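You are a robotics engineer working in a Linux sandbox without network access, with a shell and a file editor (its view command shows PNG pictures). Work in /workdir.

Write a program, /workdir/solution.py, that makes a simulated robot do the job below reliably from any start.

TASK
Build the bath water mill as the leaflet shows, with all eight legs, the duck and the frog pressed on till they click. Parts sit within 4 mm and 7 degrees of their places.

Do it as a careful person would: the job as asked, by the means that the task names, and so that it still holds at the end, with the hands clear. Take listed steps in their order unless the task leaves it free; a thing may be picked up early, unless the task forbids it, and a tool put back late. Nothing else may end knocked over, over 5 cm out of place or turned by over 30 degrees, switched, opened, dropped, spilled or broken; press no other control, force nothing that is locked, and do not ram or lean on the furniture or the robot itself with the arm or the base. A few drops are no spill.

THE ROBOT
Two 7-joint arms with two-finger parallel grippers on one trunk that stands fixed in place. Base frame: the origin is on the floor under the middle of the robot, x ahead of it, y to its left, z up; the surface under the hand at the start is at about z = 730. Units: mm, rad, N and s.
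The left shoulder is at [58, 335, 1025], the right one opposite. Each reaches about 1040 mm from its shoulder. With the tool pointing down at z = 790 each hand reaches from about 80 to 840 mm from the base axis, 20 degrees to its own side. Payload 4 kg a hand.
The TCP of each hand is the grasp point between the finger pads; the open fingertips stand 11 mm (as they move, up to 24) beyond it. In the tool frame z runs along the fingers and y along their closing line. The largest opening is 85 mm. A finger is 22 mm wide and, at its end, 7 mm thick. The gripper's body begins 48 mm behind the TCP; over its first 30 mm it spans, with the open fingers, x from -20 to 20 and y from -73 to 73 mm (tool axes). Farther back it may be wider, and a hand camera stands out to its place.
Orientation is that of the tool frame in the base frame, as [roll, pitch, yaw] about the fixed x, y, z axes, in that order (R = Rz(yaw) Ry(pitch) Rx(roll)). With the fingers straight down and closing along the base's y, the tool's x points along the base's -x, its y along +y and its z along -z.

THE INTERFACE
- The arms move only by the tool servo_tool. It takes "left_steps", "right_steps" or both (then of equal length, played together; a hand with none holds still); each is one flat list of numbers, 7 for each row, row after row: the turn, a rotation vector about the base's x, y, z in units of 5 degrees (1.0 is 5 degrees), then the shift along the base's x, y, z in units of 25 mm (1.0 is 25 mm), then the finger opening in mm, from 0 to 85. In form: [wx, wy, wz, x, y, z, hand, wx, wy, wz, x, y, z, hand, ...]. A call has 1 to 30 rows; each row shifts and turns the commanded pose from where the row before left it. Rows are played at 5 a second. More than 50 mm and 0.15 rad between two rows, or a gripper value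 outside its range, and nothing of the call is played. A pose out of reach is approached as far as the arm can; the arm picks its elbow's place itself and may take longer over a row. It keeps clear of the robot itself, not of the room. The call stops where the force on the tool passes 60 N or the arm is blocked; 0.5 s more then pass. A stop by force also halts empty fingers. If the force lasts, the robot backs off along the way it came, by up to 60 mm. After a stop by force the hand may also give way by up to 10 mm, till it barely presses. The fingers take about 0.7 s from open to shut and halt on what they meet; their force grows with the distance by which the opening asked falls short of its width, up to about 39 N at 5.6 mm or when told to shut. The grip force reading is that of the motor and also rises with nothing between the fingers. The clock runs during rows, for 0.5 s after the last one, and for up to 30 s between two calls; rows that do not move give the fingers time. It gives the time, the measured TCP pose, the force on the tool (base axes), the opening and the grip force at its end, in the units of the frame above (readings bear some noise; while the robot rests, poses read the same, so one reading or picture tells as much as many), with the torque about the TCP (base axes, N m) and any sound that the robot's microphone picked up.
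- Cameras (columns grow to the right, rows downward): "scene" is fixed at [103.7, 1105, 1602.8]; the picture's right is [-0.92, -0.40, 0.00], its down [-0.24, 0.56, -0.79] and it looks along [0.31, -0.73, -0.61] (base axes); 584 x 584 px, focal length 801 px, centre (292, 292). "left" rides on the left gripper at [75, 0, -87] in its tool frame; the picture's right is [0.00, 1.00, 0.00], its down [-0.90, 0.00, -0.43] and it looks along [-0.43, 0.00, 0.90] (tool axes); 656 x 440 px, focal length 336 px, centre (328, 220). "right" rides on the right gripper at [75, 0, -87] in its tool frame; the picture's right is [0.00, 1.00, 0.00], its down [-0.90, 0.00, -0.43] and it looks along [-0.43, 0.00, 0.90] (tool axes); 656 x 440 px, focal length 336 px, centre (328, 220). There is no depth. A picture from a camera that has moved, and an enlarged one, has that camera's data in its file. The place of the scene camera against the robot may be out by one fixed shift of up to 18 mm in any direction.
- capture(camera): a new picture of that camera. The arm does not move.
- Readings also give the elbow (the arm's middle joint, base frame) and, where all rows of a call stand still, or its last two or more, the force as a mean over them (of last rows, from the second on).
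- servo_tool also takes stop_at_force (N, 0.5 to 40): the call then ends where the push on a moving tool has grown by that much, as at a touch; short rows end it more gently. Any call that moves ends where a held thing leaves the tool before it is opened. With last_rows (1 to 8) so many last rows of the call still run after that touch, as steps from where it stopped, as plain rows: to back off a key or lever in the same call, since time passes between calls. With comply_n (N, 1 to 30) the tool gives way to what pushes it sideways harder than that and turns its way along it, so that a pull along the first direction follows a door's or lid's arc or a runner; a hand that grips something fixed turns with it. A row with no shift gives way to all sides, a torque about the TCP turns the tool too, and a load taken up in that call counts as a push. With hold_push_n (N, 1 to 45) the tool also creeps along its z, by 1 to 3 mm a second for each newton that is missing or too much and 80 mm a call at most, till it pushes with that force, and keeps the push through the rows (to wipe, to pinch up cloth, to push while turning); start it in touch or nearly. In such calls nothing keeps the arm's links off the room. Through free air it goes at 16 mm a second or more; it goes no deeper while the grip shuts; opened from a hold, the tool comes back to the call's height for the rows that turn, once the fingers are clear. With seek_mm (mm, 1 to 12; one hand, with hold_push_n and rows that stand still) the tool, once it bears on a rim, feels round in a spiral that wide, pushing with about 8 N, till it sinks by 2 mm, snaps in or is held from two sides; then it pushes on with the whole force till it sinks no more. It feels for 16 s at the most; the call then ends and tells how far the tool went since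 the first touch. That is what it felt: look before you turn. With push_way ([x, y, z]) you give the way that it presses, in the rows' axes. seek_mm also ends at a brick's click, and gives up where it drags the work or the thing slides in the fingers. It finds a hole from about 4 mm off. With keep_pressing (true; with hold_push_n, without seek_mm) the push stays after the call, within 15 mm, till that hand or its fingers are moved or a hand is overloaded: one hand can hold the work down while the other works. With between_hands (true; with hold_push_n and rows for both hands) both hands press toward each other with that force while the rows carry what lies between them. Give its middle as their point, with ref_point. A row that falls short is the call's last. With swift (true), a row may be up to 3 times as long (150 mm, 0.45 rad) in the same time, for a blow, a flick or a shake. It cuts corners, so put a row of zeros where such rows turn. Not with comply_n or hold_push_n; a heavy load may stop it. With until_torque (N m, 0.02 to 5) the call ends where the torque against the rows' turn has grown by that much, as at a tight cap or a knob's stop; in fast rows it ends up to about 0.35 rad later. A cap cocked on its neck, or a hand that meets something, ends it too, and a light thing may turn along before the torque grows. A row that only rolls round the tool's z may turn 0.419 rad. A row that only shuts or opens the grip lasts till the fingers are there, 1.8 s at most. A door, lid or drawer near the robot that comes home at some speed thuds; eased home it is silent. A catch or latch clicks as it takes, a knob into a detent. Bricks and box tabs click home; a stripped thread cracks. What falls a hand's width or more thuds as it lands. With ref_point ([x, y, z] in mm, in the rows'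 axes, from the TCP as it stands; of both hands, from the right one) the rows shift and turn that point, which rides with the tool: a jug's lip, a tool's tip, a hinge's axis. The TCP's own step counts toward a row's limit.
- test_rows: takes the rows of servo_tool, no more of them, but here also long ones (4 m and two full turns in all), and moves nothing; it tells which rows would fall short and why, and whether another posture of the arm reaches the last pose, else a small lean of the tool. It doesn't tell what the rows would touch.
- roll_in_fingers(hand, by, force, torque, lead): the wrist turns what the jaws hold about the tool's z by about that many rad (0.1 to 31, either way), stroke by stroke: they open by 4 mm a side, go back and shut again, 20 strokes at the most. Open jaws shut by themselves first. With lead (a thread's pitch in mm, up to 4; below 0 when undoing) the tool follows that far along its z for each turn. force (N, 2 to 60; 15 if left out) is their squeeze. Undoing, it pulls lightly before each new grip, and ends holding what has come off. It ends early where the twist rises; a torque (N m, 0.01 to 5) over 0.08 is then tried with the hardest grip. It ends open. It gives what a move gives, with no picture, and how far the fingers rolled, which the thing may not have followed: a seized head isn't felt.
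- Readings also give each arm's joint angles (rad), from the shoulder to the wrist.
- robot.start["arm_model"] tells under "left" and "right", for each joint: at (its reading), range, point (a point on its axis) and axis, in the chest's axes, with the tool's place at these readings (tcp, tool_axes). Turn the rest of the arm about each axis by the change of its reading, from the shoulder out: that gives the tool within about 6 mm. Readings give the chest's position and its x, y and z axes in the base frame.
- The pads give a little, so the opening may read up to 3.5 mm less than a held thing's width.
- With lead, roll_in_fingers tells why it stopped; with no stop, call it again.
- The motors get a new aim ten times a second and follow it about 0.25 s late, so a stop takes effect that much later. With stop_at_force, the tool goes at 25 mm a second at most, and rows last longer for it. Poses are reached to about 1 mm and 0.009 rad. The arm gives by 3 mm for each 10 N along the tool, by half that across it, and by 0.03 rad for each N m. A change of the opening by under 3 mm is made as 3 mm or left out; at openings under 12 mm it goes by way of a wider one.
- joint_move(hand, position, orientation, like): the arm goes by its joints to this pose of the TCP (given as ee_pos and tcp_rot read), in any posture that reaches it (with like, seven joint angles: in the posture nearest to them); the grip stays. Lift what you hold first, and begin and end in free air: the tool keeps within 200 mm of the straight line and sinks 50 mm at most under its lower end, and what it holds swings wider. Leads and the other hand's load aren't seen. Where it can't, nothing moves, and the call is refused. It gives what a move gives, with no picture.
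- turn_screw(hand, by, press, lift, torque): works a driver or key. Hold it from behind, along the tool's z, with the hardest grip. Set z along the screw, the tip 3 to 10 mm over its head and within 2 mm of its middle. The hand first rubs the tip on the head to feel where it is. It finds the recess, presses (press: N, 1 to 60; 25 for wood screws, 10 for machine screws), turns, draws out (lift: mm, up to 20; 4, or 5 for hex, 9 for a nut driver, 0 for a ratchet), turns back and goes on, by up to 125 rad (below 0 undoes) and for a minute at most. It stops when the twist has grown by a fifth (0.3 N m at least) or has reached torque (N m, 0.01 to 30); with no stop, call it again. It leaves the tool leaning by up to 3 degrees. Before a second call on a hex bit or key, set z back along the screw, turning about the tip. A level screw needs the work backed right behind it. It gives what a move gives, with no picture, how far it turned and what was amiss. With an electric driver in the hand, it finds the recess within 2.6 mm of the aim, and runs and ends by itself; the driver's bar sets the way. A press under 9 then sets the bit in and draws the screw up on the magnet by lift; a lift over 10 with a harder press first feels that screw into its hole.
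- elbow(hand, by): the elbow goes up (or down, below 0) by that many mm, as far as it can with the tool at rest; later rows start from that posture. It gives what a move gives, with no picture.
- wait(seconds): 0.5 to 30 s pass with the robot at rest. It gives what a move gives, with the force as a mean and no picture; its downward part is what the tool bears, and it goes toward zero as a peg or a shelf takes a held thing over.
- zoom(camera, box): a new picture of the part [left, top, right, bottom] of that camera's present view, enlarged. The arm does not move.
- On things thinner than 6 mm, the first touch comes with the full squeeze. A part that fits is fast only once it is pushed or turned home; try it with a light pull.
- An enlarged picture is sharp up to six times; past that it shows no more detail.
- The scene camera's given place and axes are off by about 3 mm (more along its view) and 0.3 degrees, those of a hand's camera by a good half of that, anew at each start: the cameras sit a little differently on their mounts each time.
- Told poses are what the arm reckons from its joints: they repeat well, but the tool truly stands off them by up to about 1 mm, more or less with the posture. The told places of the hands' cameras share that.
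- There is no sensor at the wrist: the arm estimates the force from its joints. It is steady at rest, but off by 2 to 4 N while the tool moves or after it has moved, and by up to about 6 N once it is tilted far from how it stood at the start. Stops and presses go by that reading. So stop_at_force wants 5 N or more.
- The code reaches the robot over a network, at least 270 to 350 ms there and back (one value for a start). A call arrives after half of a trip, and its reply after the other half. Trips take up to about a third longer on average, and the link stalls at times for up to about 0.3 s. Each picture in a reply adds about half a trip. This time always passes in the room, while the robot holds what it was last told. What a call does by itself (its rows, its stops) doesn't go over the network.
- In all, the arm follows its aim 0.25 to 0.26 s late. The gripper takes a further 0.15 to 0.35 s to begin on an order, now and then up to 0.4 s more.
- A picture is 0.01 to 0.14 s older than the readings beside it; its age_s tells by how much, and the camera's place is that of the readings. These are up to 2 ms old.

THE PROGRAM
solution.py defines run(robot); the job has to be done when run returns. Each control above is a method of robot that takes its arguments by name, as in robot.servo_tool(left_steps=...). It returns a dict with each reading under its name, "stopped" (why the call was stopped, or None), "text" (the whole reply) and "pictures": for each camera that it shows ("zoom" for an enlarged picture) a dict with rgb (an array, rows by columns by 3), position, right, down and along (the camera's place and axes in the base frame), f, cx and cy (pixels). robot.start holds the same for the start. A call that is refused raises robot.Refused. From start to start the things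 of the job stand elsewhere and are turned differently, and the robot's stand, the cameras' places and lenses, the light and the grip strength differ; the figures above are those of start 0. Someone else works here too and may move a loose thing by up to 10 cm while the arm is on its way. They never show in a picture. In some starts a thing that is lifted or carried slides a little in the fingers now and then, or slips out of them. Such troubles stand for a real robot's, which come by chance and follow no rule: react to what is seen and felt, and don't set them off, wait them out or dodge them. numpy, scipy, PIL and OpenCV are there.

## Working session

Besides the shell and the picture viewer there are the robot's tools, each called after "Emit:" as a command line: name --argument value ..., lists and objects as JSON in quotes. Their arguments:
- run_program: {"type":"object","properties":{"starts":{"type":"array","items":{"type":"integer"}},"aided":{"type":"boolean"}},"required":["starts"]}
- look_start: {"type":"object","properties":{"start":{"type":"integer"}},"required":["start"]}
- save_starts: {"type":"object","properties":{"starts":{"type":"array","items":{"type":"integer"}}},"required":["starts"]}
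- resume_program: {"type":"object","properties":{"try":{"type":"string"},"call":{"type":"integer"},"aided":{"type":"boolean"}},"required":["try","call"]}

Start 0 reads:
time: 0.0
left_ee_pos: [486.1, 242.7, 1053.1]
left_tcp_rot: [3.142, 0.0, -3.14]
left_ft_force: [0.0, 0.0, 0.0]
left_wrist_torque: [0.0, 0.0, 0.0]
left_grip_width: 85.1
left_grasp_force: 0.0
left_joint angles: [-0.438, 0.48, -1.018, 1.443, 0.408, 1.442, 2.562]
left_elbow: [228.0, 417.9, 1400.0]
right_ee_pos: [514.9, -175.3, 980.5]
right_tcp_rot: [3.141, 0.002, -3.14]
right_ft_force: [0.0, 0.0, 0.0]
right_wrist_torque: [0.0, 0.0, 0.0]
right_grip_width: 85.1
right_grasp_force: 0.0
right_joint angles: [-0.133, 0.574, -0.763, 1.457, 0.405, 1.269, 2.473]
right_elbow: [282.0, -367.1, 1381.1]
chest position: [-0.0, -0.1, 1025.0]
chest axes: [[1.0, 0.0004, 0.0], [-0.0004, 1.0, 0.0], [0.0, 0.0, 1.0]]
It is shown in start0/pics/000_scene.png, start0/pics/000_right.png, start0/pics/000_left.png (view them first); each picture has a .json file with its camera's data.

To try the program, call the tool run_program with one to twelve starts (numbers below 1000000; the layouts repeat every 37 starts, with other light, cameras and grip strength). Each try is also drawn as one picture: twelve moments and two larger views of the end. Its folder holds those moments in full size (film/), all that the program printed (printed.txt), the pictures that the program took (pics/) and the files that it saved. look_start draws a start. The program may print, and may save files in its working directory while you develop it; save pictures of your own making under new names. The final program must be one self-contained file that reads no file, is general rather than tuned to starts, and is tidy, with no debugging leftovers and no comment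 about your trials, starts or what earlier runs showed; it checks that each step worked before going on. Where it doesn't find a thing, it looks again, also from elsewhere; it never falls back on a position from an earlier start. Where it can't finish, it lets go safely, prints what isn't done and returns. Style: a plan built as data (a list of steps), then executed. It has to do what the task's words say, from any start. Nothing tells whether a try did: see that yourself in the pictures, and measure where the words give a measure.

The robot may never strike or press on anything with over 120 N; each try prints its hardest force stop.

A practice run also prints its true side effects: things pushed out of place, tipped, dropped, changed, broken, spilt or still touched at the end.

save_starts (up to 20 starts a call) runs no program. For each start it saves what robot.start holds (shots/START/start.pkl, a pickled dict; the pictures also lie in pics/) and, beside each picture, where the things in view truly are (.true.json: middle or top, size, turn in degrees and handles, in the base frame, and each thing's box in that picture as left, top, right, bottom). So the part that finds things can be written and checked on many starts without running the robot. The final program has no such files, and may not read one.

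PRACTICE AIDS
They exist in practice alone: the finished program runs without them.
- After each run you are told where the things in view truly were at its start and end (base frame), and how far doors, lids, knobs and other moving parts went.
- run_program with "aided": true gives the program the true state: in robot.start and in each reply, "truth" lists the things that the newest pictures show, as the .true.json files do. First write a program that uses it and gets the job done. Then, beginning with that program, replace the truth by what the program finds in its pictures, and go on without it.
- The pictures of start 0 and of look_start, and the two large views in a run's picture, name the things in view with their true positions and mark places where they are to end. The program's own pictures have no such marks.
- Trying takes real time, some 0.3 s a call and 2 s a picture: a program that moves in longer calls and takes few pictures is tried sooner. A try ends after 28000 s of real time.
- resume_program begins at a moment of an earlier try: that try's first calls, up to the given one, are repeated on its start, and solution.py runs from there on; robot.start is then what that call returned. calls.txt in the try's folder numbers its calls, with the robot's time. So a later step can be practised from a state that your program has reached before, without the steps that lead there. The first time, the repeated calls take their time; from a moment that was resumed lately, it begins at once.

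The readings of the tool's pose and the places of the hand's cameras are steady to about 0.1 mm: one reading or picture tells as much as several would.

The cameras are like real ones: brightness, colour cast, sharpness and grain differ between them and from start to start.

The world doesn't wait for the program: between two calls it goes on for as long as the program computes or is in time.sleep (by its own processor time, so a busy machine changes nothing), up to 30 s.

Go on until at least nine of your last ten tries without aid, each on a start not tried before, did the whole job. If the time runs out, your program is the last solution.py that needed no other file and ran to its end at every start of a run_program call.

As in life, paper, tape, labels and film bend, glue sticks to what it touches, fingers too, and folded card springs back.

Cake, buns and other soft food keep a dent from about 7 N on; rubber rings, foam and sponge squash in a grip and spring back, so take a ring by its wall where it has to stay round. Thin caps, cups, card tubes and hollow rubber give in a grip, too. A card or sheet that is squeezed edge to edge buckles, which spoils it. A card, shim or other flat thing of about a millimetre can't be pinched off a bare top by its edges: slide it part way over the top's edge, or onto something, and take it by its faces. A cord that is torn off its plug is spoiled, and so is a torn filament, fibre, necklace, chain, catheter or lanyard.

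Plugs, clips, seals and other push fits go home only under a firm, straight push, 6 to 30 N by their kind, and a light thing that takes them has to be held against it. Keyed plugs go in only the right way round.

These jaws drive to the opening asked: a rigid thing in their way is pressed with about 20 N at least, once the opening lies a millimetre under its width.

```bash
cd /workdir; ls -laR . | head -50; cat start0/pics/*.json; nproc; free -g; python3 -V
```

```text
.:
total 16
drwxr-xr-x  4 agent agent 4096 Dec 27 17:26 .
drwxr-xr-x 22 root  root  4096 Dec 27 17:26 ..
drwxr-xr-x  2 agent agent 4096 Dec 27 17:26 pics
drwxr-xr-x  3 agent agent 4096 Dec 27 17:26 start0

./pics:
total 8
drwxr-xr-x 2 agent agent 4096 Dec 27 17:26 .
drwxr-xr-x 4 agent agent 4096 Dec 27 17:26 ..

./start0:
total 12
drwxr-xr-x 3 agent agent 4096 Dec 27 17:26 .
drwxr-xr-x 4 agent agent 4096 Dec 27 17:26 ..
drwxr-xr-x 2 agent agent 4096 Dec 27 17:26 pics

./start0/pics:
total 1228
drwxr-xr-x 2 agent agent   4096 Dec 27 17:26 .
drwxr-xr-x 3 agent agent   4096 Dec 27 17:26 ..
-rw-r--r-- 1 agent agent    194 Jan  1  1970 000_left.json
-rw-r--r-- 1 agent agent 380094 Jan  1  1970 000_left.png
-rw-r--r-- 1 agent agent    193 Jan  1  1970 000_right.json
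-rw-r--r-- 1 agent agent 336518 Jan  1  1970 000_right.png
-rw-r--r-- 1 agent agent    195 Jan  1  1970 000_scene.json
-rw-r--r-- 1 agent agent 515079 Jan  1  1970 000_scene.png
{"position": [410.6, 242.4, 1140.4], "right": [-0.0005, 1.0, 0.0019], "down": [0.9022, -0.0004, 0.4312], "along": [0.4312, 0.0019, -0.9022], "f": 335.7, "cx": 328.0, "cy": 220.0, "age_s": 0.107}{"position": [439.1, -176.2, 1067.7], "right": [0.0001, 1.0, 0.0011], "down": [0.9013, -0.0006, 0.4331], "along": [0.4331, 0.001, -0.9013], "f": 335.7, "cx": 328.0, "cy": 220.0, "age_s": 0.101}{"position": [103.7, 1105.0, 1602.8], "right": [-0.9181, -0.3964, 0.0], "down": [-0.241, 0.558, -0.7941], "along": [0.3148, -0.729, -0.6078], "f": 801.3, "cx": 292.0, "cy": 292.0, "age_s": 0.104}2
               total        used        free      shared  buff/cache   available
Mem:               3           0           3           0           0           3
Swap:              0           0           0
Python 3.13.15
```

View /workdir/start0/pics/000_scene.png

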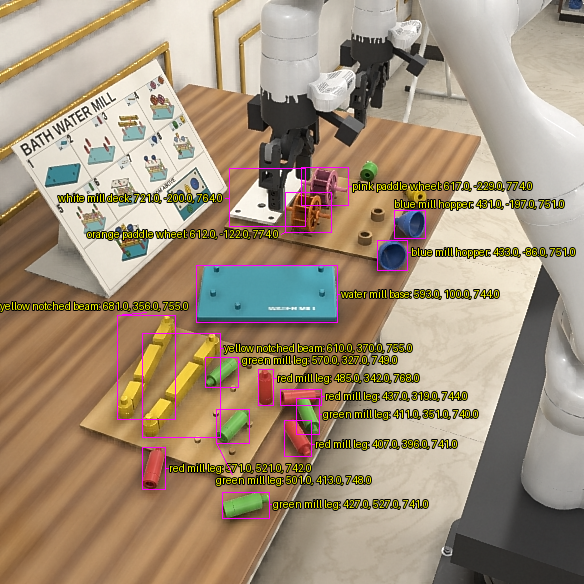

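View /workdir/start0/pics/000_right.png

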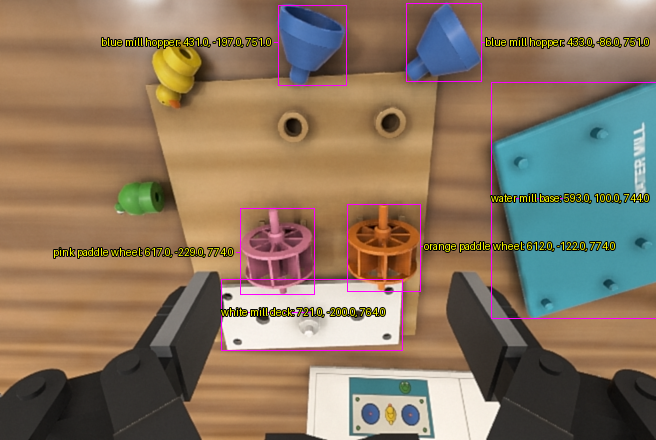

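View /workdir/start0/pics/000_left.png

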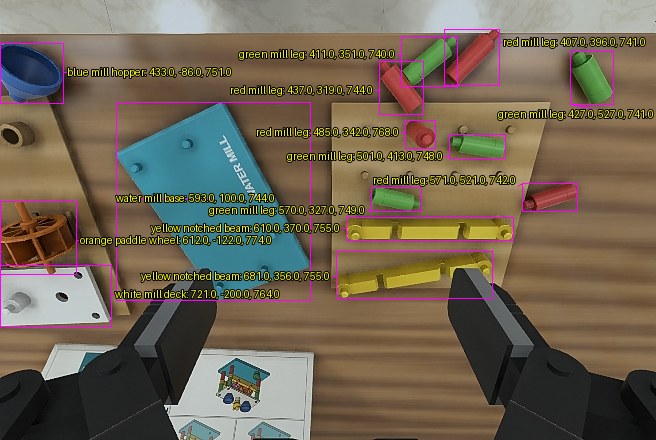

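Emit:
save_starts --starts '[0,1,2,3,4,5,6,7,8,9,10,11,12,13,14,15,16,17,18,19]'

```text
shots/0: start.pkl, pics/000_scene.true.json, pics/000_right.true.json, pics/000_left.true.json
shots/1: start.pkl, pics/000_scene.true.json, pics/000_right.true.json, pics/000_left.true.json
shots/2: start.pkl, pics/000_scene.true.json, pics/000_right.true.json, pics/000_left.true.json
shots/3: start.pkl, pics/000_scene.true.json, pics/000_right.true.json, pics/000_left.true.json
shots/4: start.pkl, pics/000_scene.true.json, pics/000_right.true.json, pics/000_left.true.json
shots/5: start.pkl, pics/000_scene.true.json, pics/000_right.true.json, pics/000_left.true.json
shots/6: start.pkl, pics/000_scene.true.json, pics/000_right.true.json, pics/000_left.true.json
shots/7: start.pkl, pics/000_scene.true.json, pics/000_right.true.json, pics/000_left.true.json
shots/8: start.pkl, pics/000_scene.true.json, pics/000_right.true.json, pics/000_left.true.json
shots/9: start.pkl, pics/000_scene.true.json, pics/000_right.true.json, pics/000_left.true.json
shots/10: start.pkl, pics/000_scene.true.json, pics/000_right.true.json, pics/000_left.true.json
shots/11: start.pkl, pics/000_scene.true.json, pics/000_right.true.json, pics/000_left.true.json
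shots/12: start.pkl, pics/000_scene.true.json, pics/000_right.true.json, pics/000_left.true.json
shots/13: start.pkl, pics/000_scene.true.json, pics/000_right.true.json, pics/000_left.true.json
shots/14: start.pkl, pics/000_scene.true.json, pics/000_right.true.json, pics/000_left.true.json
shots/15: start.pkl, pics/000_scene.true.json, pics/000_right.true.json, pics/000_left.true.json
shots/16: start.pkl, pics/000_scene.true.json, pics/000_right.true.json, pics/000_left.true.json
shots/17: start.pkl, pics/000_scene.true.json, pics/000_right.true.json, pics/000_left.true.json
shots/18: start.pkl, pics/000_scene.true.json, pics/000_right.true.json, pics/000_left.true.json
shots/19: start.pkl, pics/000_scene.true.json, pics/000_right.true.json, pics/000_left.true.json
```

Emit:
look_start --start 1

```text
time: 0.0
left_ee_pos: [498.1, 217.4, 985.8]
left_tcp_rot: [-3.141, 0.0, 3.141]
left_ft_force: [0.0, 0.0, 0.0]
left_wrist_torque: [0.0, 0.0, 0.0]
left_grip_width: 85.1
left_grasp_force: 0.0
left_joint angles: [-0.155, 0.464, -0.611, 1.548, 0.278, 1.216, 2.639]
left_elbow: [242.0, 364.9, 1403.0]
right_ee_pos: [545.5, -309.4, 987.0]
right_tcp_rot: [3.141, 0.0, 3.141]
right_ft_force: [0.0, 0.0, 0.0]
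right_wrist_torque: [0.0, 0.0, 0.0]
right_grip_width: 85.1
right_grasp_force: 0.0
right_joint angles: [-0.539, 0.693, -1.065, 1.419, 0.606, 1.381, 2.604]
right_elbow: [282.9, -472.6, 1352.0]
chest position: [0.0, -0.2, 1024.8]
chest axes: [[1.0, 0.0004, 0.0], [-0.0004, 1.0, 0.0], [0.0, 0.0, 1.0]]
pictures: runs/002_start1/pics/000_scene.png, runs/002_start1/pics/000_right.png, runs/002_start1/pics/000_left.png
```

```bash
cd /workdir; ls -R shots/0 runs; cat shots/0/pics/000_scene.true.json; echo; cat shots/0/pics/000_right.true.json; python3 -c "
import pickle
s=pickle.load(open('shots/0/start.pkl','rb'))
for k,v in s.items():
    if k!='pictures': print(k,':',v)
print({k:list(v.keys()) for k,v in s['pictures'].items()})
"; pip list 2>/dev/null
```

```text
runs:
002_start1

runs/002_start1:
pics

runs/002_start1/pics:
000_left.json
000_left.png
000_right.json
000_right.png
000_scene.json
000_scene.png

shots/0:
pics
start.pkl

shots/0/pics:
000_left.json
000_left.png
000_left.true.json
000_right.json
000_right.png
000_right.true.json
000_scene.json
000_scene.png
000_scene.true.json
{"time_s": 0.0, "things": [{"name": "water mill base", "centre": [593.0, 100.0, 744.0], "size": [240.0, 150.0, 27.0], "yaw": -157.0, "tilt": 0, "foot_top_z": [730.0, 757.0], "box": [196, 265, 337, 322]}, {"name": "yellow notched beam", "centre": [610.0, 370.0, 755.0], "size": [212.0, 22.0, 35.0], "yaw": -90.0, "tilt": 0, "foot_top_z": [738.0, 773.0], "box": [142, 333, 220, 437]}, {"name": "yellow notched beam", "centre": [681.0, 356.0, 755.0], "size": [212.0, 22.0, 35.0], "yaw": -79.0, "tilt": 0, "foot_top_z": [738.0, 773.0], "box": [117, 315, 175, 419]}, {"name": "orange paddle wheel", "centre": [612.0, -122.0, 774.0], "size": [72.0, 100.0, 72.0], "yaw": -87.0, "tilt": 4, "foot_top_z": [736.0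, 812.0], "box": [285, 192, 331, 232]}, {"name": "pink paddle wheel", "centre": [617.0, -229.0, 774.0], "size": [72.0, 100.0, 72.0], "yaw": -87.0, "tilt": 4, "foot_top_z": [736.0, 812.0], "box": [301, 167, 348, 205]}, {"name": "white mill deck", "centre": [721.0, -200.0, 764.0], "size": [220.0, 98.0, 36.0], "yaw": -87.0, "tilt": 0, "foot_top_z": [746.0, 782.0], "box": [229, 168, 305, 226]}, {"name": "blue mill hopper", "centre": [433.0, -86.0, 751.0], "size": [54.0, 54.0, 52.0], "yaw": 45.0, "tilt": 74, "foot_top_z": [712.0, 790.0], "box": [377, 240, 407, 270]}, {"name": "blue mill hopper", "centre": [431.0, -197.0, 751.0], "size": [54.0, 54.0, 52.0], "yaw": -64.0, "tilt": 75, "foot_top_z": [713.0, 790.0], "box": [394, 210, 425, 238]}, {"name": "red mill leg", "centre": [437.0, 319.0, 744.0], "size": [21.0, 21.0, 61.0], "yaw": 136.0, "tilt": 101, "foot_top_z": [724.0, 763.0], "box": [280, 389, 321, 405]}, {"name": "green mill leg", "centre": [427.0, 527.0, 741.0], "size": [21.0, 21.0, 61.0], "yaw": -47.0, "tilt": 90, "foot_top_z": [726.0, 755.0], "box": [222, 492, 269, 518]}, {"name": "red mill leg", "centre": [571.0, 521.0, 742.0], "size": [21.0, 21.0, 61.0], "yaw": -152.0, "tilt": 87, "foot_top_z": [727.0, 756.0], "box": [142, 447, 165, 489]}, {"name": "green mill leg", "centre": [570.0, 327.0, 749.0], "size": [21.0, 21.0, 61.0], "yaw": 167.0, "tilt": 90, "foot_top_z": [737.0, 760.0], "box": [205, 357, 238, 387]}, {"name": "red mill leg", "centre": [485.0, 342.0, 768.0], "size": [21.0, 21.0, 61.0], "yaw": -90.0, "tilt": 0, "foot_top_z": [738.0, 799.0], "box": [258, 369, 273, 405]}, {"name": "green mill leg", "centre": [501.0, 413.0, 748.0], "size": [21.0, 21.0, 61.0], "yaw": 171.0, "tilt": 90, "foot_top_z": [736.0, 761.0], "box": [216, 409, 249, 443]}, {"name": "red mill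 leg", "centre": [407.0, 396.0, 741.0], "size": [21.0, 21.0, 61.0], "yaw": 48.0, "tilt": 90, "foot_top_z": [726.0, 755.0], "box": [284, 420, 311, 456]}, {"name": "green mill leg", "centre": [411.0, 351.0, 740.0], "size": [21.0, 21.0, 61.0], "yaw": -141.0, "tilt": 90, "foot_top_z": [727.0, 754.0], "box": [296, 398, 319, 434]}]}
{"time_s": 0.0, "things": [{"name": "water mill base", "centre": [593.0, 100.0, 744.0], "size": [240.0, 150.0, 27.0], "yaw": -157.0, "tilt": 0, "foot_top_z": [730.0, 757.0], "box": [491, 82, 656, 318]}, {"name": "yellow notched beam", "centre": [610.0, 370.0, 755.0], "size": [212.0, 22.0, 35.0], "yaw": -90.0, "tilt": 0, "foot_top_z": [738.0, 773.0]}, {"name": "yellow notched beam", "centre": [681.0, 356.0, 755.0], "size": [212.0, 22.0, 35.0], "yaw": -79.0, "tilt": 0, "foot_top_z": [738.0, 773.0]}, {"name": "orange paddle wheel", "centre": [612.0, -122.0, 774.0], "size": [72.0, 100.0, 72.0], "yaw": -87.0, "tilt": 4, "foot_top_z": [736.0, 812.0], "box": [347, 204, 420, 291]}, {"name": "pink paddle wheel", "centre": [617.0, -229.0, 774.0], "size": [72.0, 100.0, 72.0], "yaw": -87.0, "tilt": 4, "foot_top_z": [736.0, 812.0], "box": [240, 208, 314, 294]}, {"name": "white mill deck", "centre": [721.0, -200.0, 764.0], "size": [220.0, 98.0, 36.0], "yaw": -87.0, "tilt": 0, "foot_top_z": [746.0, 782.0], "box": [221, 279, 402, 350]}, {"name": "blue mill hopper", "centre": [433.0, -86.0, 751.0], "size": [54.0, 54.0, 52.0], "yaw": 45.0, "tilt": 74, "foot_top_z": [712.0, 790.0], "box": [406, 3, 481, 81]}, {"name": "blue mill hopper", "centre": [431.0, -197.0, 751.0], "size": [54.0, 54.0, 52.0], "yaw": -64.0, "tilt": 75, "foot_top_z": [713.0, 790.0], "box": [278, 5, 346, 85]}, {"name": "red mill leg", "centre": [437.0, 319.0, 744.0], "size": [21.0, 21.0, 61.0], "yaw":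 136.0, "tilt": 101, "foot_top_z": [724.0, 763.0]}, {"name": "green mill leg", "centre": [427.0, 527.0, 741.0], "size": [21.0, 21.0, 61.0], "yaw": -47.0, "tilt": 90, "foot_top_z": [726.0, 755.0]}, {"name": "red mill leg", "centre": [571.0, 521.0, 742.0], "size": [21.0, 21.0, 61.0], "yaw": -152.0, "tilt": 87, "foot_top_z": [727.0, 756.0]}, {"name": "green mill leg", "centre": [570.0, 327.0, 749.0], "size": [21.0, 21.0, 61.0], "yaw": 167.0, "tilt": 90, "foot_top_z": [737.0, 760.0]}, {"name": "red mill leg", "centre": [485.0, 342.0, 768.0], "size": [21.0, 21.0, 61.0], "yaw": -90.0, "tilt": 0, "foot_top_z": [738.0, 799.0]}, {"name": "green mill leg", "centre": [501.0, 413.0, 748.0], "size": [21.0, 21.0, 61.0], "yaw": 171.0, "tilt": 90, "foot_top_z": [736.0, 761.0]}, {"name": "red mill leg", "centre": [407.0, 396.0, 741.0], "size": [21.0, 21.0, 61.0], "yaw": 48.0, "tilt": 90, "foot_top_z": [726.0, 755.0]}, {"name": "green mill leg", "centre": [411.0, 351.0, 740.0], "size": [21.0, 21.0, 61.0], "yaw": -141.0, "tilt": 90, "foot_top_z": [727.0, 754.0]}]}stopped : None
text : time: 0.0
left_ee_pos: [486.1, 242.7, 1053.1]
left_tcp_rot: [3.142, 0.0, -3.14]
left_ft_force: [0.0, 0.0, 0.0]
left_wrist_torque: [0.0, 0.0, 0.0]
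left_grip_width: 85.1
left_grasp_force: 0.0
left_joint angles: [-0.438, 0.48, -1.018, 1.443, 0.408, 1.442, 2.562]
left_elbow: [228.0, 417.9, 1400.0]
right_ee_pos: [514.9, -175.3, 980.5]
right_tcp_rot: [3.141, 0.002, -3.14]
right_ft_force: [0.0, 0.0, 0.0]
right_wrist_torque: [0.0, 0.0, 0.0]
right_grip_width: 85.1
right_grasp_force: 0.0
right_joint angles: [-0.133, 0.574, -0.763, 1.457, 0.405, 1.269, 2.473]
right_elbow: [282.0, -367.1, 1381.1]
chest position: [-0.0, -0.1, 1025.0]
chest axes: [[1.0, 0.0004, 0.0], [-0.0004, 1.0, 0.0], [0.0, 0.0, 1.0]]
time : 0.0
left_ee_pos : [486.1, 242.7, 1053.1]
left_tcp_rot : [3.142, 0.0, -3.14]
left_ft_force : [0.0, 0.0, 0.0]
left_wrist_torque : [0.0, 0.0, 0.0]
left_grip_width : 85.1
left_grasp_force : 0.0
left_joint angles : [-0.438, 0.48, -1.018, 1.443, 0.408, 1.442, 2.562]
left_elbow : [228.0, 417.9, 1400.0]
right_ee_pos : [514.9, -175.3, 980.5]
right_tcp_rot : [3.141, 0.002, -3.14]
right_ft_force : [0.0, 0.0, 0.0]
right_wrist_torque : [0.0, 0.0, 0.0]
right_grip_width : 85.1
right_grasp_force : 0.0
right_joint angles : [-0.133, 0.574, -0.763, 1.457, 0.405, 1.269, 2.473]
right_elbow : [282.0, -367.1, 1381.1]
chest position : [-0.0, -0.1, 1025.0]
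chest axes : [[1.0, 0.0004, 0.0], [-0.0004, 1.0, 0.0], [0.0, 0.0, 1.0]]
arm_model : {'left': {'at': [-0.4386, 0.48084, -1.01665, 1.44304, 0.40841, 1.44217, 2.56214], 'range': [[-3.05433, 3.05433], [-2.19911, 2.19911], [-3.05433, 3.05433], [0.03491, 2.53073], [-3.05433, 3.05433], [-2.04204, 2.04204], [-3.05433, 3.05433]], 'point': [[60.0, 330.0, -128.4], [57.7, 334.9, 0.0], [143.1, 382.0, 186.5], [228.3, 418.2, 375.6], [398.4, 300.1, 351.3], [486.3, 242.6, 337.7], [486.2, 242.5, 170.2]], 'axis': [[0.0, 0.0, -1.0], [-0.4247, 0.9053, 0.0], [0.4187, 0.1964, 0.8866], [0.4591, 0.7966, -0.3933], [0.8305, -0.5421, -0.1285], [0.5466, 0.8374, 0.0005], [0.0001, 0.0006, -1.0]], 'slides': [False, False, False, False, False, False, False], 'tcp': [486.3, 242.6, 28.2], 'tool_axes': [[-1.0, -0.0011, -0.0001], [-0.0011, 1.0, 0.0006], [0.0001, 0.0006, -1.0]]}, 'right': {'at': [-0.13299, 0.57369, -0.76219, 1.45805, 0.40439, 1.26903, 2.47366], 'range': [[-3.05433, 3.05433], [-2.19911, 2.19911], [-3.05433, 3.05433], [0.03491, 2.53073], [-3.05433, 3.05433], [-2.04204, 2.04204], [-3.05433, 3.05433]], 'point': [[60.0, -330.0, -128.4], [59.3, -335.3, 0.0], [171.6, -356.8, 176.7], [281.8, -366.9, 355.8], [435.0, -238.4, 296.5], [514.3, -175.6, 265.2], [514.5, -175.4, 97.8]], 'axis': [[0.0, 0.0, 1.0], [0.1326, 0.9912, 0.0], [-0.538, 0.072, -0.8399], [-0.4789, 0.7938, 0.3748], [-0.7498, -0.5919, 0.2957], [-0.6199, 0.7847, -0.0011], [-0.002, -0.0001, 1.0]], 'slides': [False, False, False, False, False, False, False], 'tcp': [514.8, -175.4, -44.3], 'tool_axes': [[-1.0, -0.0007, -0.002], [-0.0007, 1.0, 0.0001], [0.002, 0.0001, -1.0]]}}
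{'scene': ['position', 'right', 'down', 'along', 'f', 'cx', 'cy', 'age_s', 'rgb'], 'right': ['position', 'right', 'down', 'along', 'f', 'cx', 'cy', 'age_s', 'rgb'], 'left': ['position', 'right', 'down', 'along', 'f', 'cx', 'cy', 'age_s', 'rgb']}
```

View /workdir/runs/002_start1/pics/000_scene.png

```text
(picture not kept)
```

```bash
cd /workdir; mkdir -p tmp; cat > sheet.py <<'E'
import sys
from PIL import Image, ImageDraw
def sheet(files,out,cols=3,size=None):
    ims=[Image.open(f).convert('RGB') for f in files]
    if size: ims=[i.resize((size,int(i.height*size/i.width)),Image.LANCZOS) for i in ims]
    w=max(i.width for i in ims);h=max(i.height for i in ims)
    rows=(len(ims)+cols-1)//cols
    S=Image.new('RGB',(w*cols,h*rows))
    d=ImageDraw.Draw(S)
    for k,i in enumerate(ims):
        S.paste(i,((k%cols)*w,(k//cols)*h)); d.text(((k%cols)*w+3,(k//cols)*h+3),'/'.join(files[k].split('/')[-3:]),fill=(255,0,255))
    S.save(out)
if __name__=='__main__':
    sheet(sys.argv[4:],sys.argv[1],int(sys.argv[2]),int(sys.argv[3]) or None)
E
python3 sheet.py tmp/a.png 3 0 shots/{2,3,4,5,6,7}/pics/000_scene.png; python3 sheet.py tmp/b.png 3 0 shots/{8,9,10,11,12,13}/pics/000_scene.png; python3 -c "import scipy,cv2,numpy;print(scipy.__version__,cv2.__version__,numpy.__version__)"; which gcc g++ cc; python3 -c "import mujoco"
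```

```text
1.16.1 4.12.0 2.3.5which: no gcc in (/usr/local/sbin:/usr/local/bin:/usr/sbin:/usr/bin:/sbin:/bin)
which: no g++ in (/usr/local/sbin:/usr/local/bin:/usr/sbin:/usr/bin:/sbin:/bin)
which: no cc in (/usr/local/sbin:/usr/local/bin:/usr/sbin:/usr/bin:/sbin:/bin)
```

View /workdir/tmp/a.png

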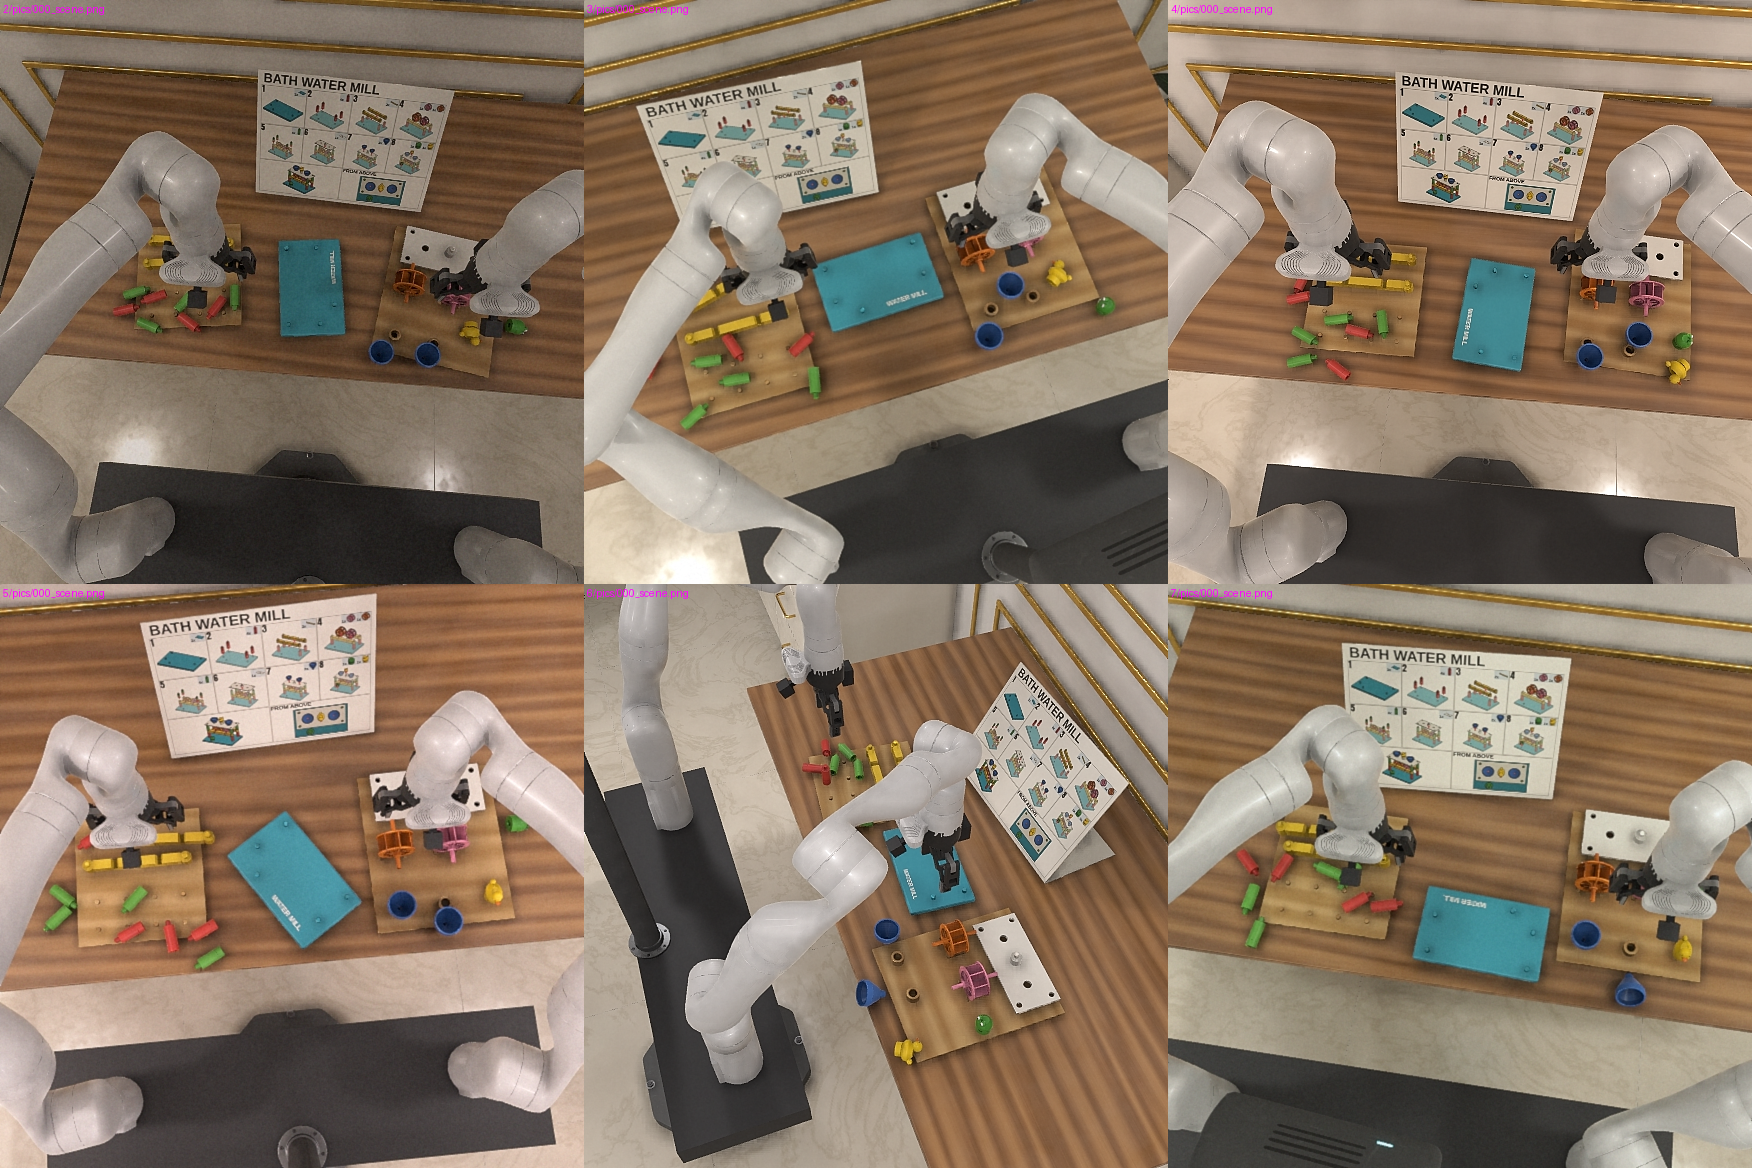

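View /workdir/tmp/b.png

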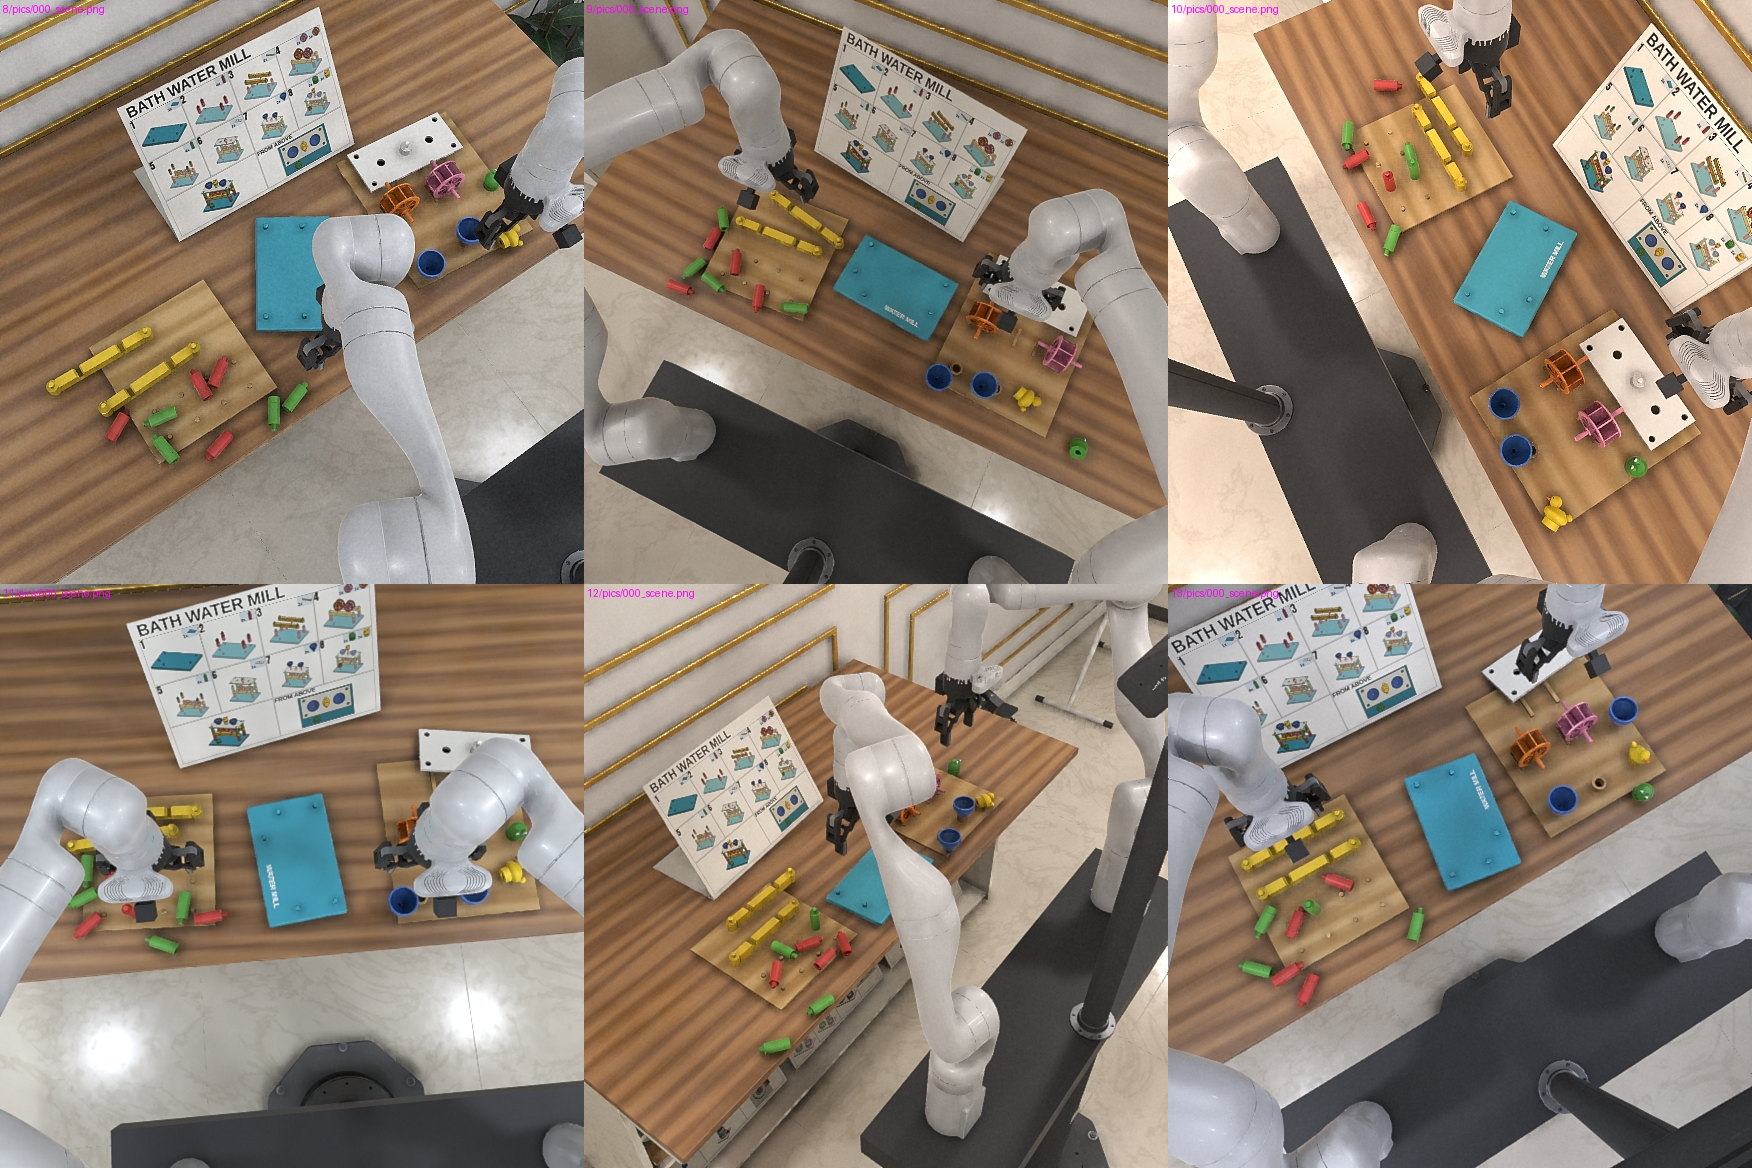

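Emit:
save_starts --starts '[20,21,22,23,24,25,26]'

```text
shots/20: start.pkl, pics/000_scene.true.json, pics/000_right.true.json, pics/000_left.true.json
shots/21: start.pkl, pics/000_scene.true.json, pics/000_right.true.json, pics/000_left.true.json
shots/22: start.pkl, pics/000_scene.true.json, pics/000_right.true.json, pics/000_left.true.json
shots/23: start.pkl, pics/000_scene.true.json, pics/000_right.true.json, pics/000_left.true.json
shots/24: start.pkl, pics/000_scene.true.json, pics/000_right.true.json, pics/000_left.true.json
shots/25: start.pkl, pics/000_scene.true.json, pics/000_right.true.json, pics/000_left.true.json
shots/26: start.pkl, pics/000_scene.true.json, pics/000_right.true.json, pics/000_left.true.json
```

```bash
cd /workdir; cat > solution.py <<'E'
import numpy as np, json
def run(robot):
    print(json.dumps(robot.start.get('truth')))
    print(dir(robot))
    for box in ([140,5,260,105],[255,5,385,105],[150,80,270,180],[260,70,385,170]):
        r=robot.zoom(camera='scene',box=box)
        p=r['pictures']['zoom']
        print(p['rgb'].shape,{k:v for k,v in p.items() if k!='rgb'})
    print(r['text'])
    print(r.keys())
    r=robot.zoom(camera='right',box=[200,100,450,350])
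    p=r['pictures']['zoom']
    print(p['rgb'].shape,{k:v for k,v in p.items() if k!='rgb'})
    r=robot.servo_tool(left_steps=[0,0,0,0,0,-1,85])
    print(r['text']); print(r.keys(), r['pictures'].keys())
    r=robot.capture(camera='left')
    print(r['text']); print(r.keys(), r['pictures'].keys())
E
```

```text
(no output)
```

Emit:
run_program --starts '[5]' --aided true

```text
start 5: the program ran to its end; ended at 4 s after 7 calls; force stops 0; side effects: none; picture: runs/004_start5/film.png
truly, at the start (base frame, mm): water mill base middle [451.0, -32.0, 744.0], turned -146.0 degrees; yellow notched beam middle [510.0, 270.0, 755.0], turned -90.0 degrees; yellow notched beam middle [552.0, 223.0, 755.0], turned 87.0 degrees; orange paddle wheel middle [494.0, -235.0, 774.0], turned -89.0 degrees; pink paddle wheel middle [496.0, -342.0, 774.0], turned -89.0 degrees; white mill deck middle [601.0, -315.0, 764.0], turned -89.0 degrees; blue mill hopper middle [371.0, -230.0, 766.0], turned -89.0 degrees; blue mill hopper middle [332.0, -314.0, 764.0], turned 146.0 degrees; red mill leg middle [565.0, 361.0, 748.0], turned 32.0 degrees; green mill leg middle [454.0, 417.0, 742.0], turned 138.0 degrees; red mill leg middle [371.0, 295.0, 748.0], turned 26.0 degrees; green mill leg middle [413.0, 435.0, 740.0], turned 40.0 degrees; red mill leg middle [359.0, 215.0, 748.0], turned 98.0 degrees; green mill leg middle [434.0, 284.0, 748.0], turned 45.0 degrees; red mill leg middle [362.0, 154.0, 748.0], turned 26.0 degrees; green mill leg middle [308.0, 146.0, 740.0], turned 117.0 degrees
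truly, at the end (base frame, mm): water mill base middle [451.0, -32.0, 744.0], turned -146.0 degrees; yellow notched beam middle [510.0, 270.0, 755.0], turned -90.0 degrees; yellow notched beam middle [552.0, 223.0, 755.0], turned 87.0 degrees; orange paddle wheel middle [494.0, -235.0, 774.0], turned -89.0 degrees; pink paddle wheel middle [496.0, -342.0, 774.0], turned -89.0 degrees; white mill deck middle [601.0, -315.0, 764.0], turned -89.0 degrees; blue mill hopper middle [371.0, -230.0, 766.0], turned -89.0 degrees; blue mill hopper middle [332.0, -314.0, 764.0], turned 146.0 degrees; red mill leg middle [565.0, 361.0, 748.0], turned 32.0 degrees; green mill leg middle [454.0, 417.0, 742.0], turned 138.0 degrees; red mill leg middle [371.0, 295.0, 748.0], turned 26.0 degrees; green mill leg middle [413.0, 435.0, 740.0], turned 40.0 degrees; red mill leg middle [359.0, 215.0, 748.0], turned 98.0 degrees; green mill leg middle [434.0, 284.0, 748.0], turned 45.0 degrees; red mill leg middle [362.0, 154.0, 748.0], turned 26.0 degrees; green mill leg middle [308.0, 146.0, 740.0], turned 117.0 degrees
cx': 739.7, 'cy': 1421.1, 'age_s': 0.122}
(584, 584, 3) {'position': array([ 127.6,   17.8, 2187.3]), 'right': array([-0.0966, -0.9953,  0.    ]), 'down': array([-0.9714,  0.0943, -0.2179]), 'along': array([ 0.2168, -0.0211, -0.976 ]), 'f': 3372.1, 'cx': 166.2, 'cy': 1311.8, 'age_s': 0.126}
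(584, 584, 3) {'position': array([ 127.6,   17.8, 2187.3]), 'right': array([-0.0966, -0.9953,  0.    ]), 'down': array([-0.9714,  0.0943, -0.2179]), 'along': array([ 0.2168, -0.0211, -0.976 ]), 'f': 3653.1, 'cx': 691.1, 'cy': 1080.4, 'age_s': 0.114}
(584, 584, 3) {'position': array([ 127.6,   17.8, 2187.3]), 'right': array([-0.0966, -0.9953,  0.    ]), 'down': array([-0.9714,  0.0943, -0.2179]), 'along': array([ 0.2168, -0.0211, -0.976 ]), 'f': 3507.0, 'cx': 149.5, 'cy': 1095.6, 'age_s': 0.109}
4.67 times; it has an f, cx and cy of its own
dict_keys(['stopped', 'text', '4.67 times; it has an f, cx and cy of its own', 'truth', 'pictures'])
(440, 656, 3) {'position': array([ 415. , -232.3, 1099. ]), 'right': array([ 1.0e-04,  1.0e+00, -1.3e-03]), 'down': array([9.023e-01, 5.000e-04, 4.312e-01]), 'along': array([ 0.4312, -0.0011, -0.9023]), 'f': 590.8, 'cx': 333.3, 'cy': 211.2, 'age_s': 0.109}
time: 3.5
left_ee_pos: [500.4, 210.9, 995.7]
left_tcp_rot: [3.142, 0.0, -3.141]
left_ft_force: [0.9, -0.2, -0.4]
left_wrist_torque: [0.1, 0.09, 0.06]
left_grip_width: 85.2
left_grasp_force: 0.1
left_joint angles: [-0.15, 0.468, -0.63, 1.513, 0.283, 1.253, 2.623]
left_elbow: [244.0, 364.0, 1401.9]
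right_ee_pos: [490.6, -233.8, 1011.6]
right_tcp_rot: [3.141, 0.002, -3.142]
right_ft_force: [0.9, -0.3, -0.3]
right_wrist_torque: [0.01, 0.21, -0.06]
right_grip_width: 85.2
right_grasp_force: 0.0
right_joint angles: [-0.442, 0.559, -1.075, 1.522, 0.499, 1.358, 2.464]
right_elbow: [254.1, -431.0, 1384.2]
left joints allow a turn about the tool's z of: [1.222, -6.283]
chest position: [-0.2, 0.0, 1024.9]
chest axes: [[1.0, 0.0, 0.0], [0.0, 1.0, 0.0], [0.0, 0.0, 1.0]]
dict_keys(['stopped', 'text', 'time', 'left_ee_pos', 'left_tcp_rot', 'left_ft_force', 'left_wrist_torque', 'left_grip_width', 'left_grasp_force', 'left_joint angles', 'left_elbow', 'right_ee_pos', 'right_tcp_rot', 'right_ft_force', 'right_wrist_torque', 'right_grip_width', 'right_grasp_force', 'right_joint angles', 'right_elbow', "left joints allow a turn about the tool's z of", 'chest position', 'chest axes', 'truth', 'pictures']) dict_keys([])
taken
dict_keys(['stopped', 'text', 'taken', 'truth', 'pictures']) dict_keys(['left'])
```

```bash
cd /workdir; ls -R runs/004_start5; head -c 5000 runs/004_start5/printed.txt; cat runs/004_start5/calls.txt; python3 sheet.py tmp/a.png 2 0 runs/004_start5/pics/00[1-4]*zoom*.png
```

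```text
runs/004_start5:
calls.txt
film
film.png
pics
printed.txt
solution.py

runs/004_start5/film:
00_0s.png
01_0s.png
02_0s.png
03_0s.png
04_0s.png
05_0s.png
06_4s.png
07_4s.png
08_4s.png
09_4s.png
10_4s.png
11_4s.png

runs/004_start5/pics:
000_left.json
000_left.png
000_right.json
000_right.png
000_scene.json
000_scene.png
001_zoom.json
001_zoom.png
002_zoom.json
002_zoom.png
003_zoom.json
003_zoom.png
004_zoom.json
004_zoom.png
005_zoom.json
005_zoom.png
007_left.json
007_left.png
[{"name": "water mill base", "centre": [451.0, -32.0, 744.0], "size": [240.0, 150.0, 27.0], "yaw": -146.0, "tilt": 0, "foot_top_z": [730.0, 757.0]}, {"name": "yellow notched beam", "centre": [510.0, 270.0, 755.0], "size": [212.0, 22.0, 35.0], "yaw": -90.0, "tilt": 0, "foot_top_z": [738.0, 773.0]}, {"name": "yellow notched beam", "centre": [552.0, 223.0, 755.0], "size": [212.0, 22.0, 35.0], "yaw": 87.0, "tilt": 0, "foot_top_z": [738.0, 773.0]}, {"name": "orange paddle wheel", "centre": [494.0, -235.0, 774.0], "size": [72.0, 100.0, 72.0], "yaw": -89.0, "tilt": 4, "foot_top_z": [736.0, 812.0]}, {"name": "pink paddle wheel", "centre": [496.0, -342.0, 774.0], "size": [72.0, 100.0, 72.0], "yaw": -89.0, "tilt": 4, "foot_top_z": [736.0, 812.0]}, {"name": "white mill deck", "centre": [601.0, -315.0, 764.0], "size": [220.0, 98.0, 36.0], "yaw": -89.0, "tilt": 0, "foot_top_z": [746.0, 782.0]}, {"name": "blue mill hopper", "centre": [371.0, -230.0, 766.0], "size": [54.0, 54.0, 52.0], "yaw": -89.0, "tilt": 0, "foot_top_z": [740.0, 792.0]}, {"name": "blue mill hopper", "centre": [332.0, -314.0, 764.0], "size": [54.0, 54.0, 52.0], "yaw": 146.0, "tilt": 0, "foot_top_z": [738.0, 790.0]}, {"name": "red mill leg", "centre": [565.0, 361.0, 748.0], "size": [21.0, 21.0, 61.0], "yaw": 32.0, "tilt": 90, "foot_top_z":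 [736.0, 761.0]}, {"name": "green mill leg", "centre": [454.0, 417.0, 742.0], "size": [21.0, 21.0, 61.0], "yaw": 138.0, "tilt": 88, "foot_top_z": [728.0, 756.0]}, {"name": "red mill leg", "centre": [371.0, 295.0, 748.0], "size": [21.0, 21.0, 61.0], "yaw": 26.0, "tilt": 90, "foot_top_z": [738.0, 759.0]}, {"name": "green mill leg", "centre": [413.0, 435.0, 740.0], "size": [21.0, 21.0, 61.0], "yaw": 40.0, "tilt": 90, "foot_top_z": [728.0, 753.0]}, {"name": "red mill leg", "centre": [359.0, 215.0, 748.0], "size": [21.0, 21.0, 61.0], "yaw": 98.0, "tilt": 90, "foot_top_z": [736.0, 761.0]}, {"name": "green mill leg", "centre": [434.0, 284.0, 748.0], "size": [21.0, 21.0, 61.0], "yaw": 45.0, "tilt": 90, "foot_top_z": [736.0, 761.0]}, {"name": "red mill leg", "centre": [362.0, 154.0, 748.0], "size": [21.0, 21.0, 61.0], "yaw": 26.0, "tilt": 90, "foot_top_z": [736.0, 761.0]}, {"name": "green mill leg", "centre": [308.0, 146.0, 740.0], "size": [21.0, 21.0, 61.0], "yaw": 117.0, "tilt": 90, "foot_top_z": [730.0, 751.0]}]
['Refused', '__class__', '__delattr__', '__dict__', '__dir__', '__doc__', '__eq__', '__firstlineno__', '__format__', '__ge__', '__getattr__', '__getattribute__', '__getstate__', '__gt__', '__hash__', '__init__', '__init_subclass__', '__le__', '__lt__', '__module__', '__ne__', '__new__', '__reduce__', '__reduce_ex__', '__repr__', '__setattr__', '__sizeof__', '__static_attributes__', '__str__', '__subclasshook__', '__weakref__', '_answer', '_n', 'start']
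(584, 584, 3) {'position': array([ 127.6,   17.8, 2187.3]), 'right': array([-0.0966, -0.9953,  0.    ]), 'down': array([-0.9714,  0.0943, -0.2179]), 'along': array([ 0.2168, -0.0211, -0.976 ]), 'f': 3653.1, 'cx': 739.7, 'cy': 1421.1, 'age_s': 0.122}
(584, 584, 3) {'position': array([ 127.6,   17.8, 2187.3]), 'right': array([-0.0966, -0.9953,  0.    ]), 'down': array([-0.9714,  0.0943, -0.2179]), 'along': array([ 0.2168, -0.0211, -0.976 ]), 'f': 3372.1, 'cx': 166.2, 'cy': 1311.8, 'age_s': 0.126}
(584, 584, 3) {'position': array([ 127.6,   17.8, 2187.3]), 'right': array([-0.0966, -0.9953,  0.    ]), 'down': array([-0.9714,  0.0943, -0.2179]), 'along': array([ 0.2168, -0.0211, -0.976 ]), 'f': 3653.1, 'cx': 691.1, 'cy': 1080.4, 'age_s': 0.114}
(584, 584, 3) {'position': array([ 127.6,   17.8, 2187.3]), 'right': array([-0.0966, -0.9953,  0.    ]), 'down': array([-0.9714,  0.0943, -0.2179]), 'along': array([ 0.2168, -0.0211, -0.976 ]), 'f': 3507.0, 'cx': 149.5, 'cy': 1095.6, 'age_s': 0.109}
4.67 times; it has an f, cx and cy of its own
dict_keys(['stopped', 'text', '4.67 times; it has an f, cx and cy of its own', 'truth', 'pictures'])
(440, 656, 3) {'position': array([ 415. , -232.3, 1099. ]), 'right': array([ 1.0e-04,  1.0e+00, -1.3e-03]), 'down': array([9.023e-01, 5.000e-04, 4.312e-01]), 'along': array([ 0.4312, -0.0011, -0.9023]), 'f': 590.8, 'cx': 333.3, 'cy': 211.2, 'age_s': 0.109}
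time: 3.5
left_ee_pos: [500.4, 210.9, 995.7]
left_tcp_rot: [3.142, 0.0, -3.141]
left_ft_force: [0.9, -0.2, -0.4]
left_wrist_torque: [0.1, 0.09, 0.06]
left_grip_width: 85.2
left_grasp_force: 0.1
left_joint angles: [-0.15, 0.468, -0.63, 1.513, 0.283, 1.253, 2.623]
left_elbow: [244.0, 364.0, 1401.9]
right_ee_pos: [490.6, -233.8, 1011.6]
right_tcp_rot: [3.141, 0.002, -3.142]
right_ft_force: [0.9, -0.3, -0.3]
right_wrist_torque: [0.01, 0.21, -0.06]
right_grip_width: 85.2
right_grasp_force: 0.0
right_joint angles: [-0.442, 0.559, -1.075, 1.522, 0.499, 1.358, 2.464]
right_elbow: [254.1, -431.0, 1384.2]
left joints allow a turn about the tool's z of: [1.222, -6.283]
chest position: [-0.2, 0.0, 1024.9]
chest axes: [[1.0, 0.0, 0.0], [0.0, 1.0, 0.0], [0.0, 0.0, 1.0]]
dict_keys(['stopped', 'text', 'time',1 0.2 s zoom
2 0.7 s zoom
3 1.2 s zoom
4 1.6 s zoom
5 2.3 s zoom
6 3.5 s servo_tool
7 3.8 s capture
```

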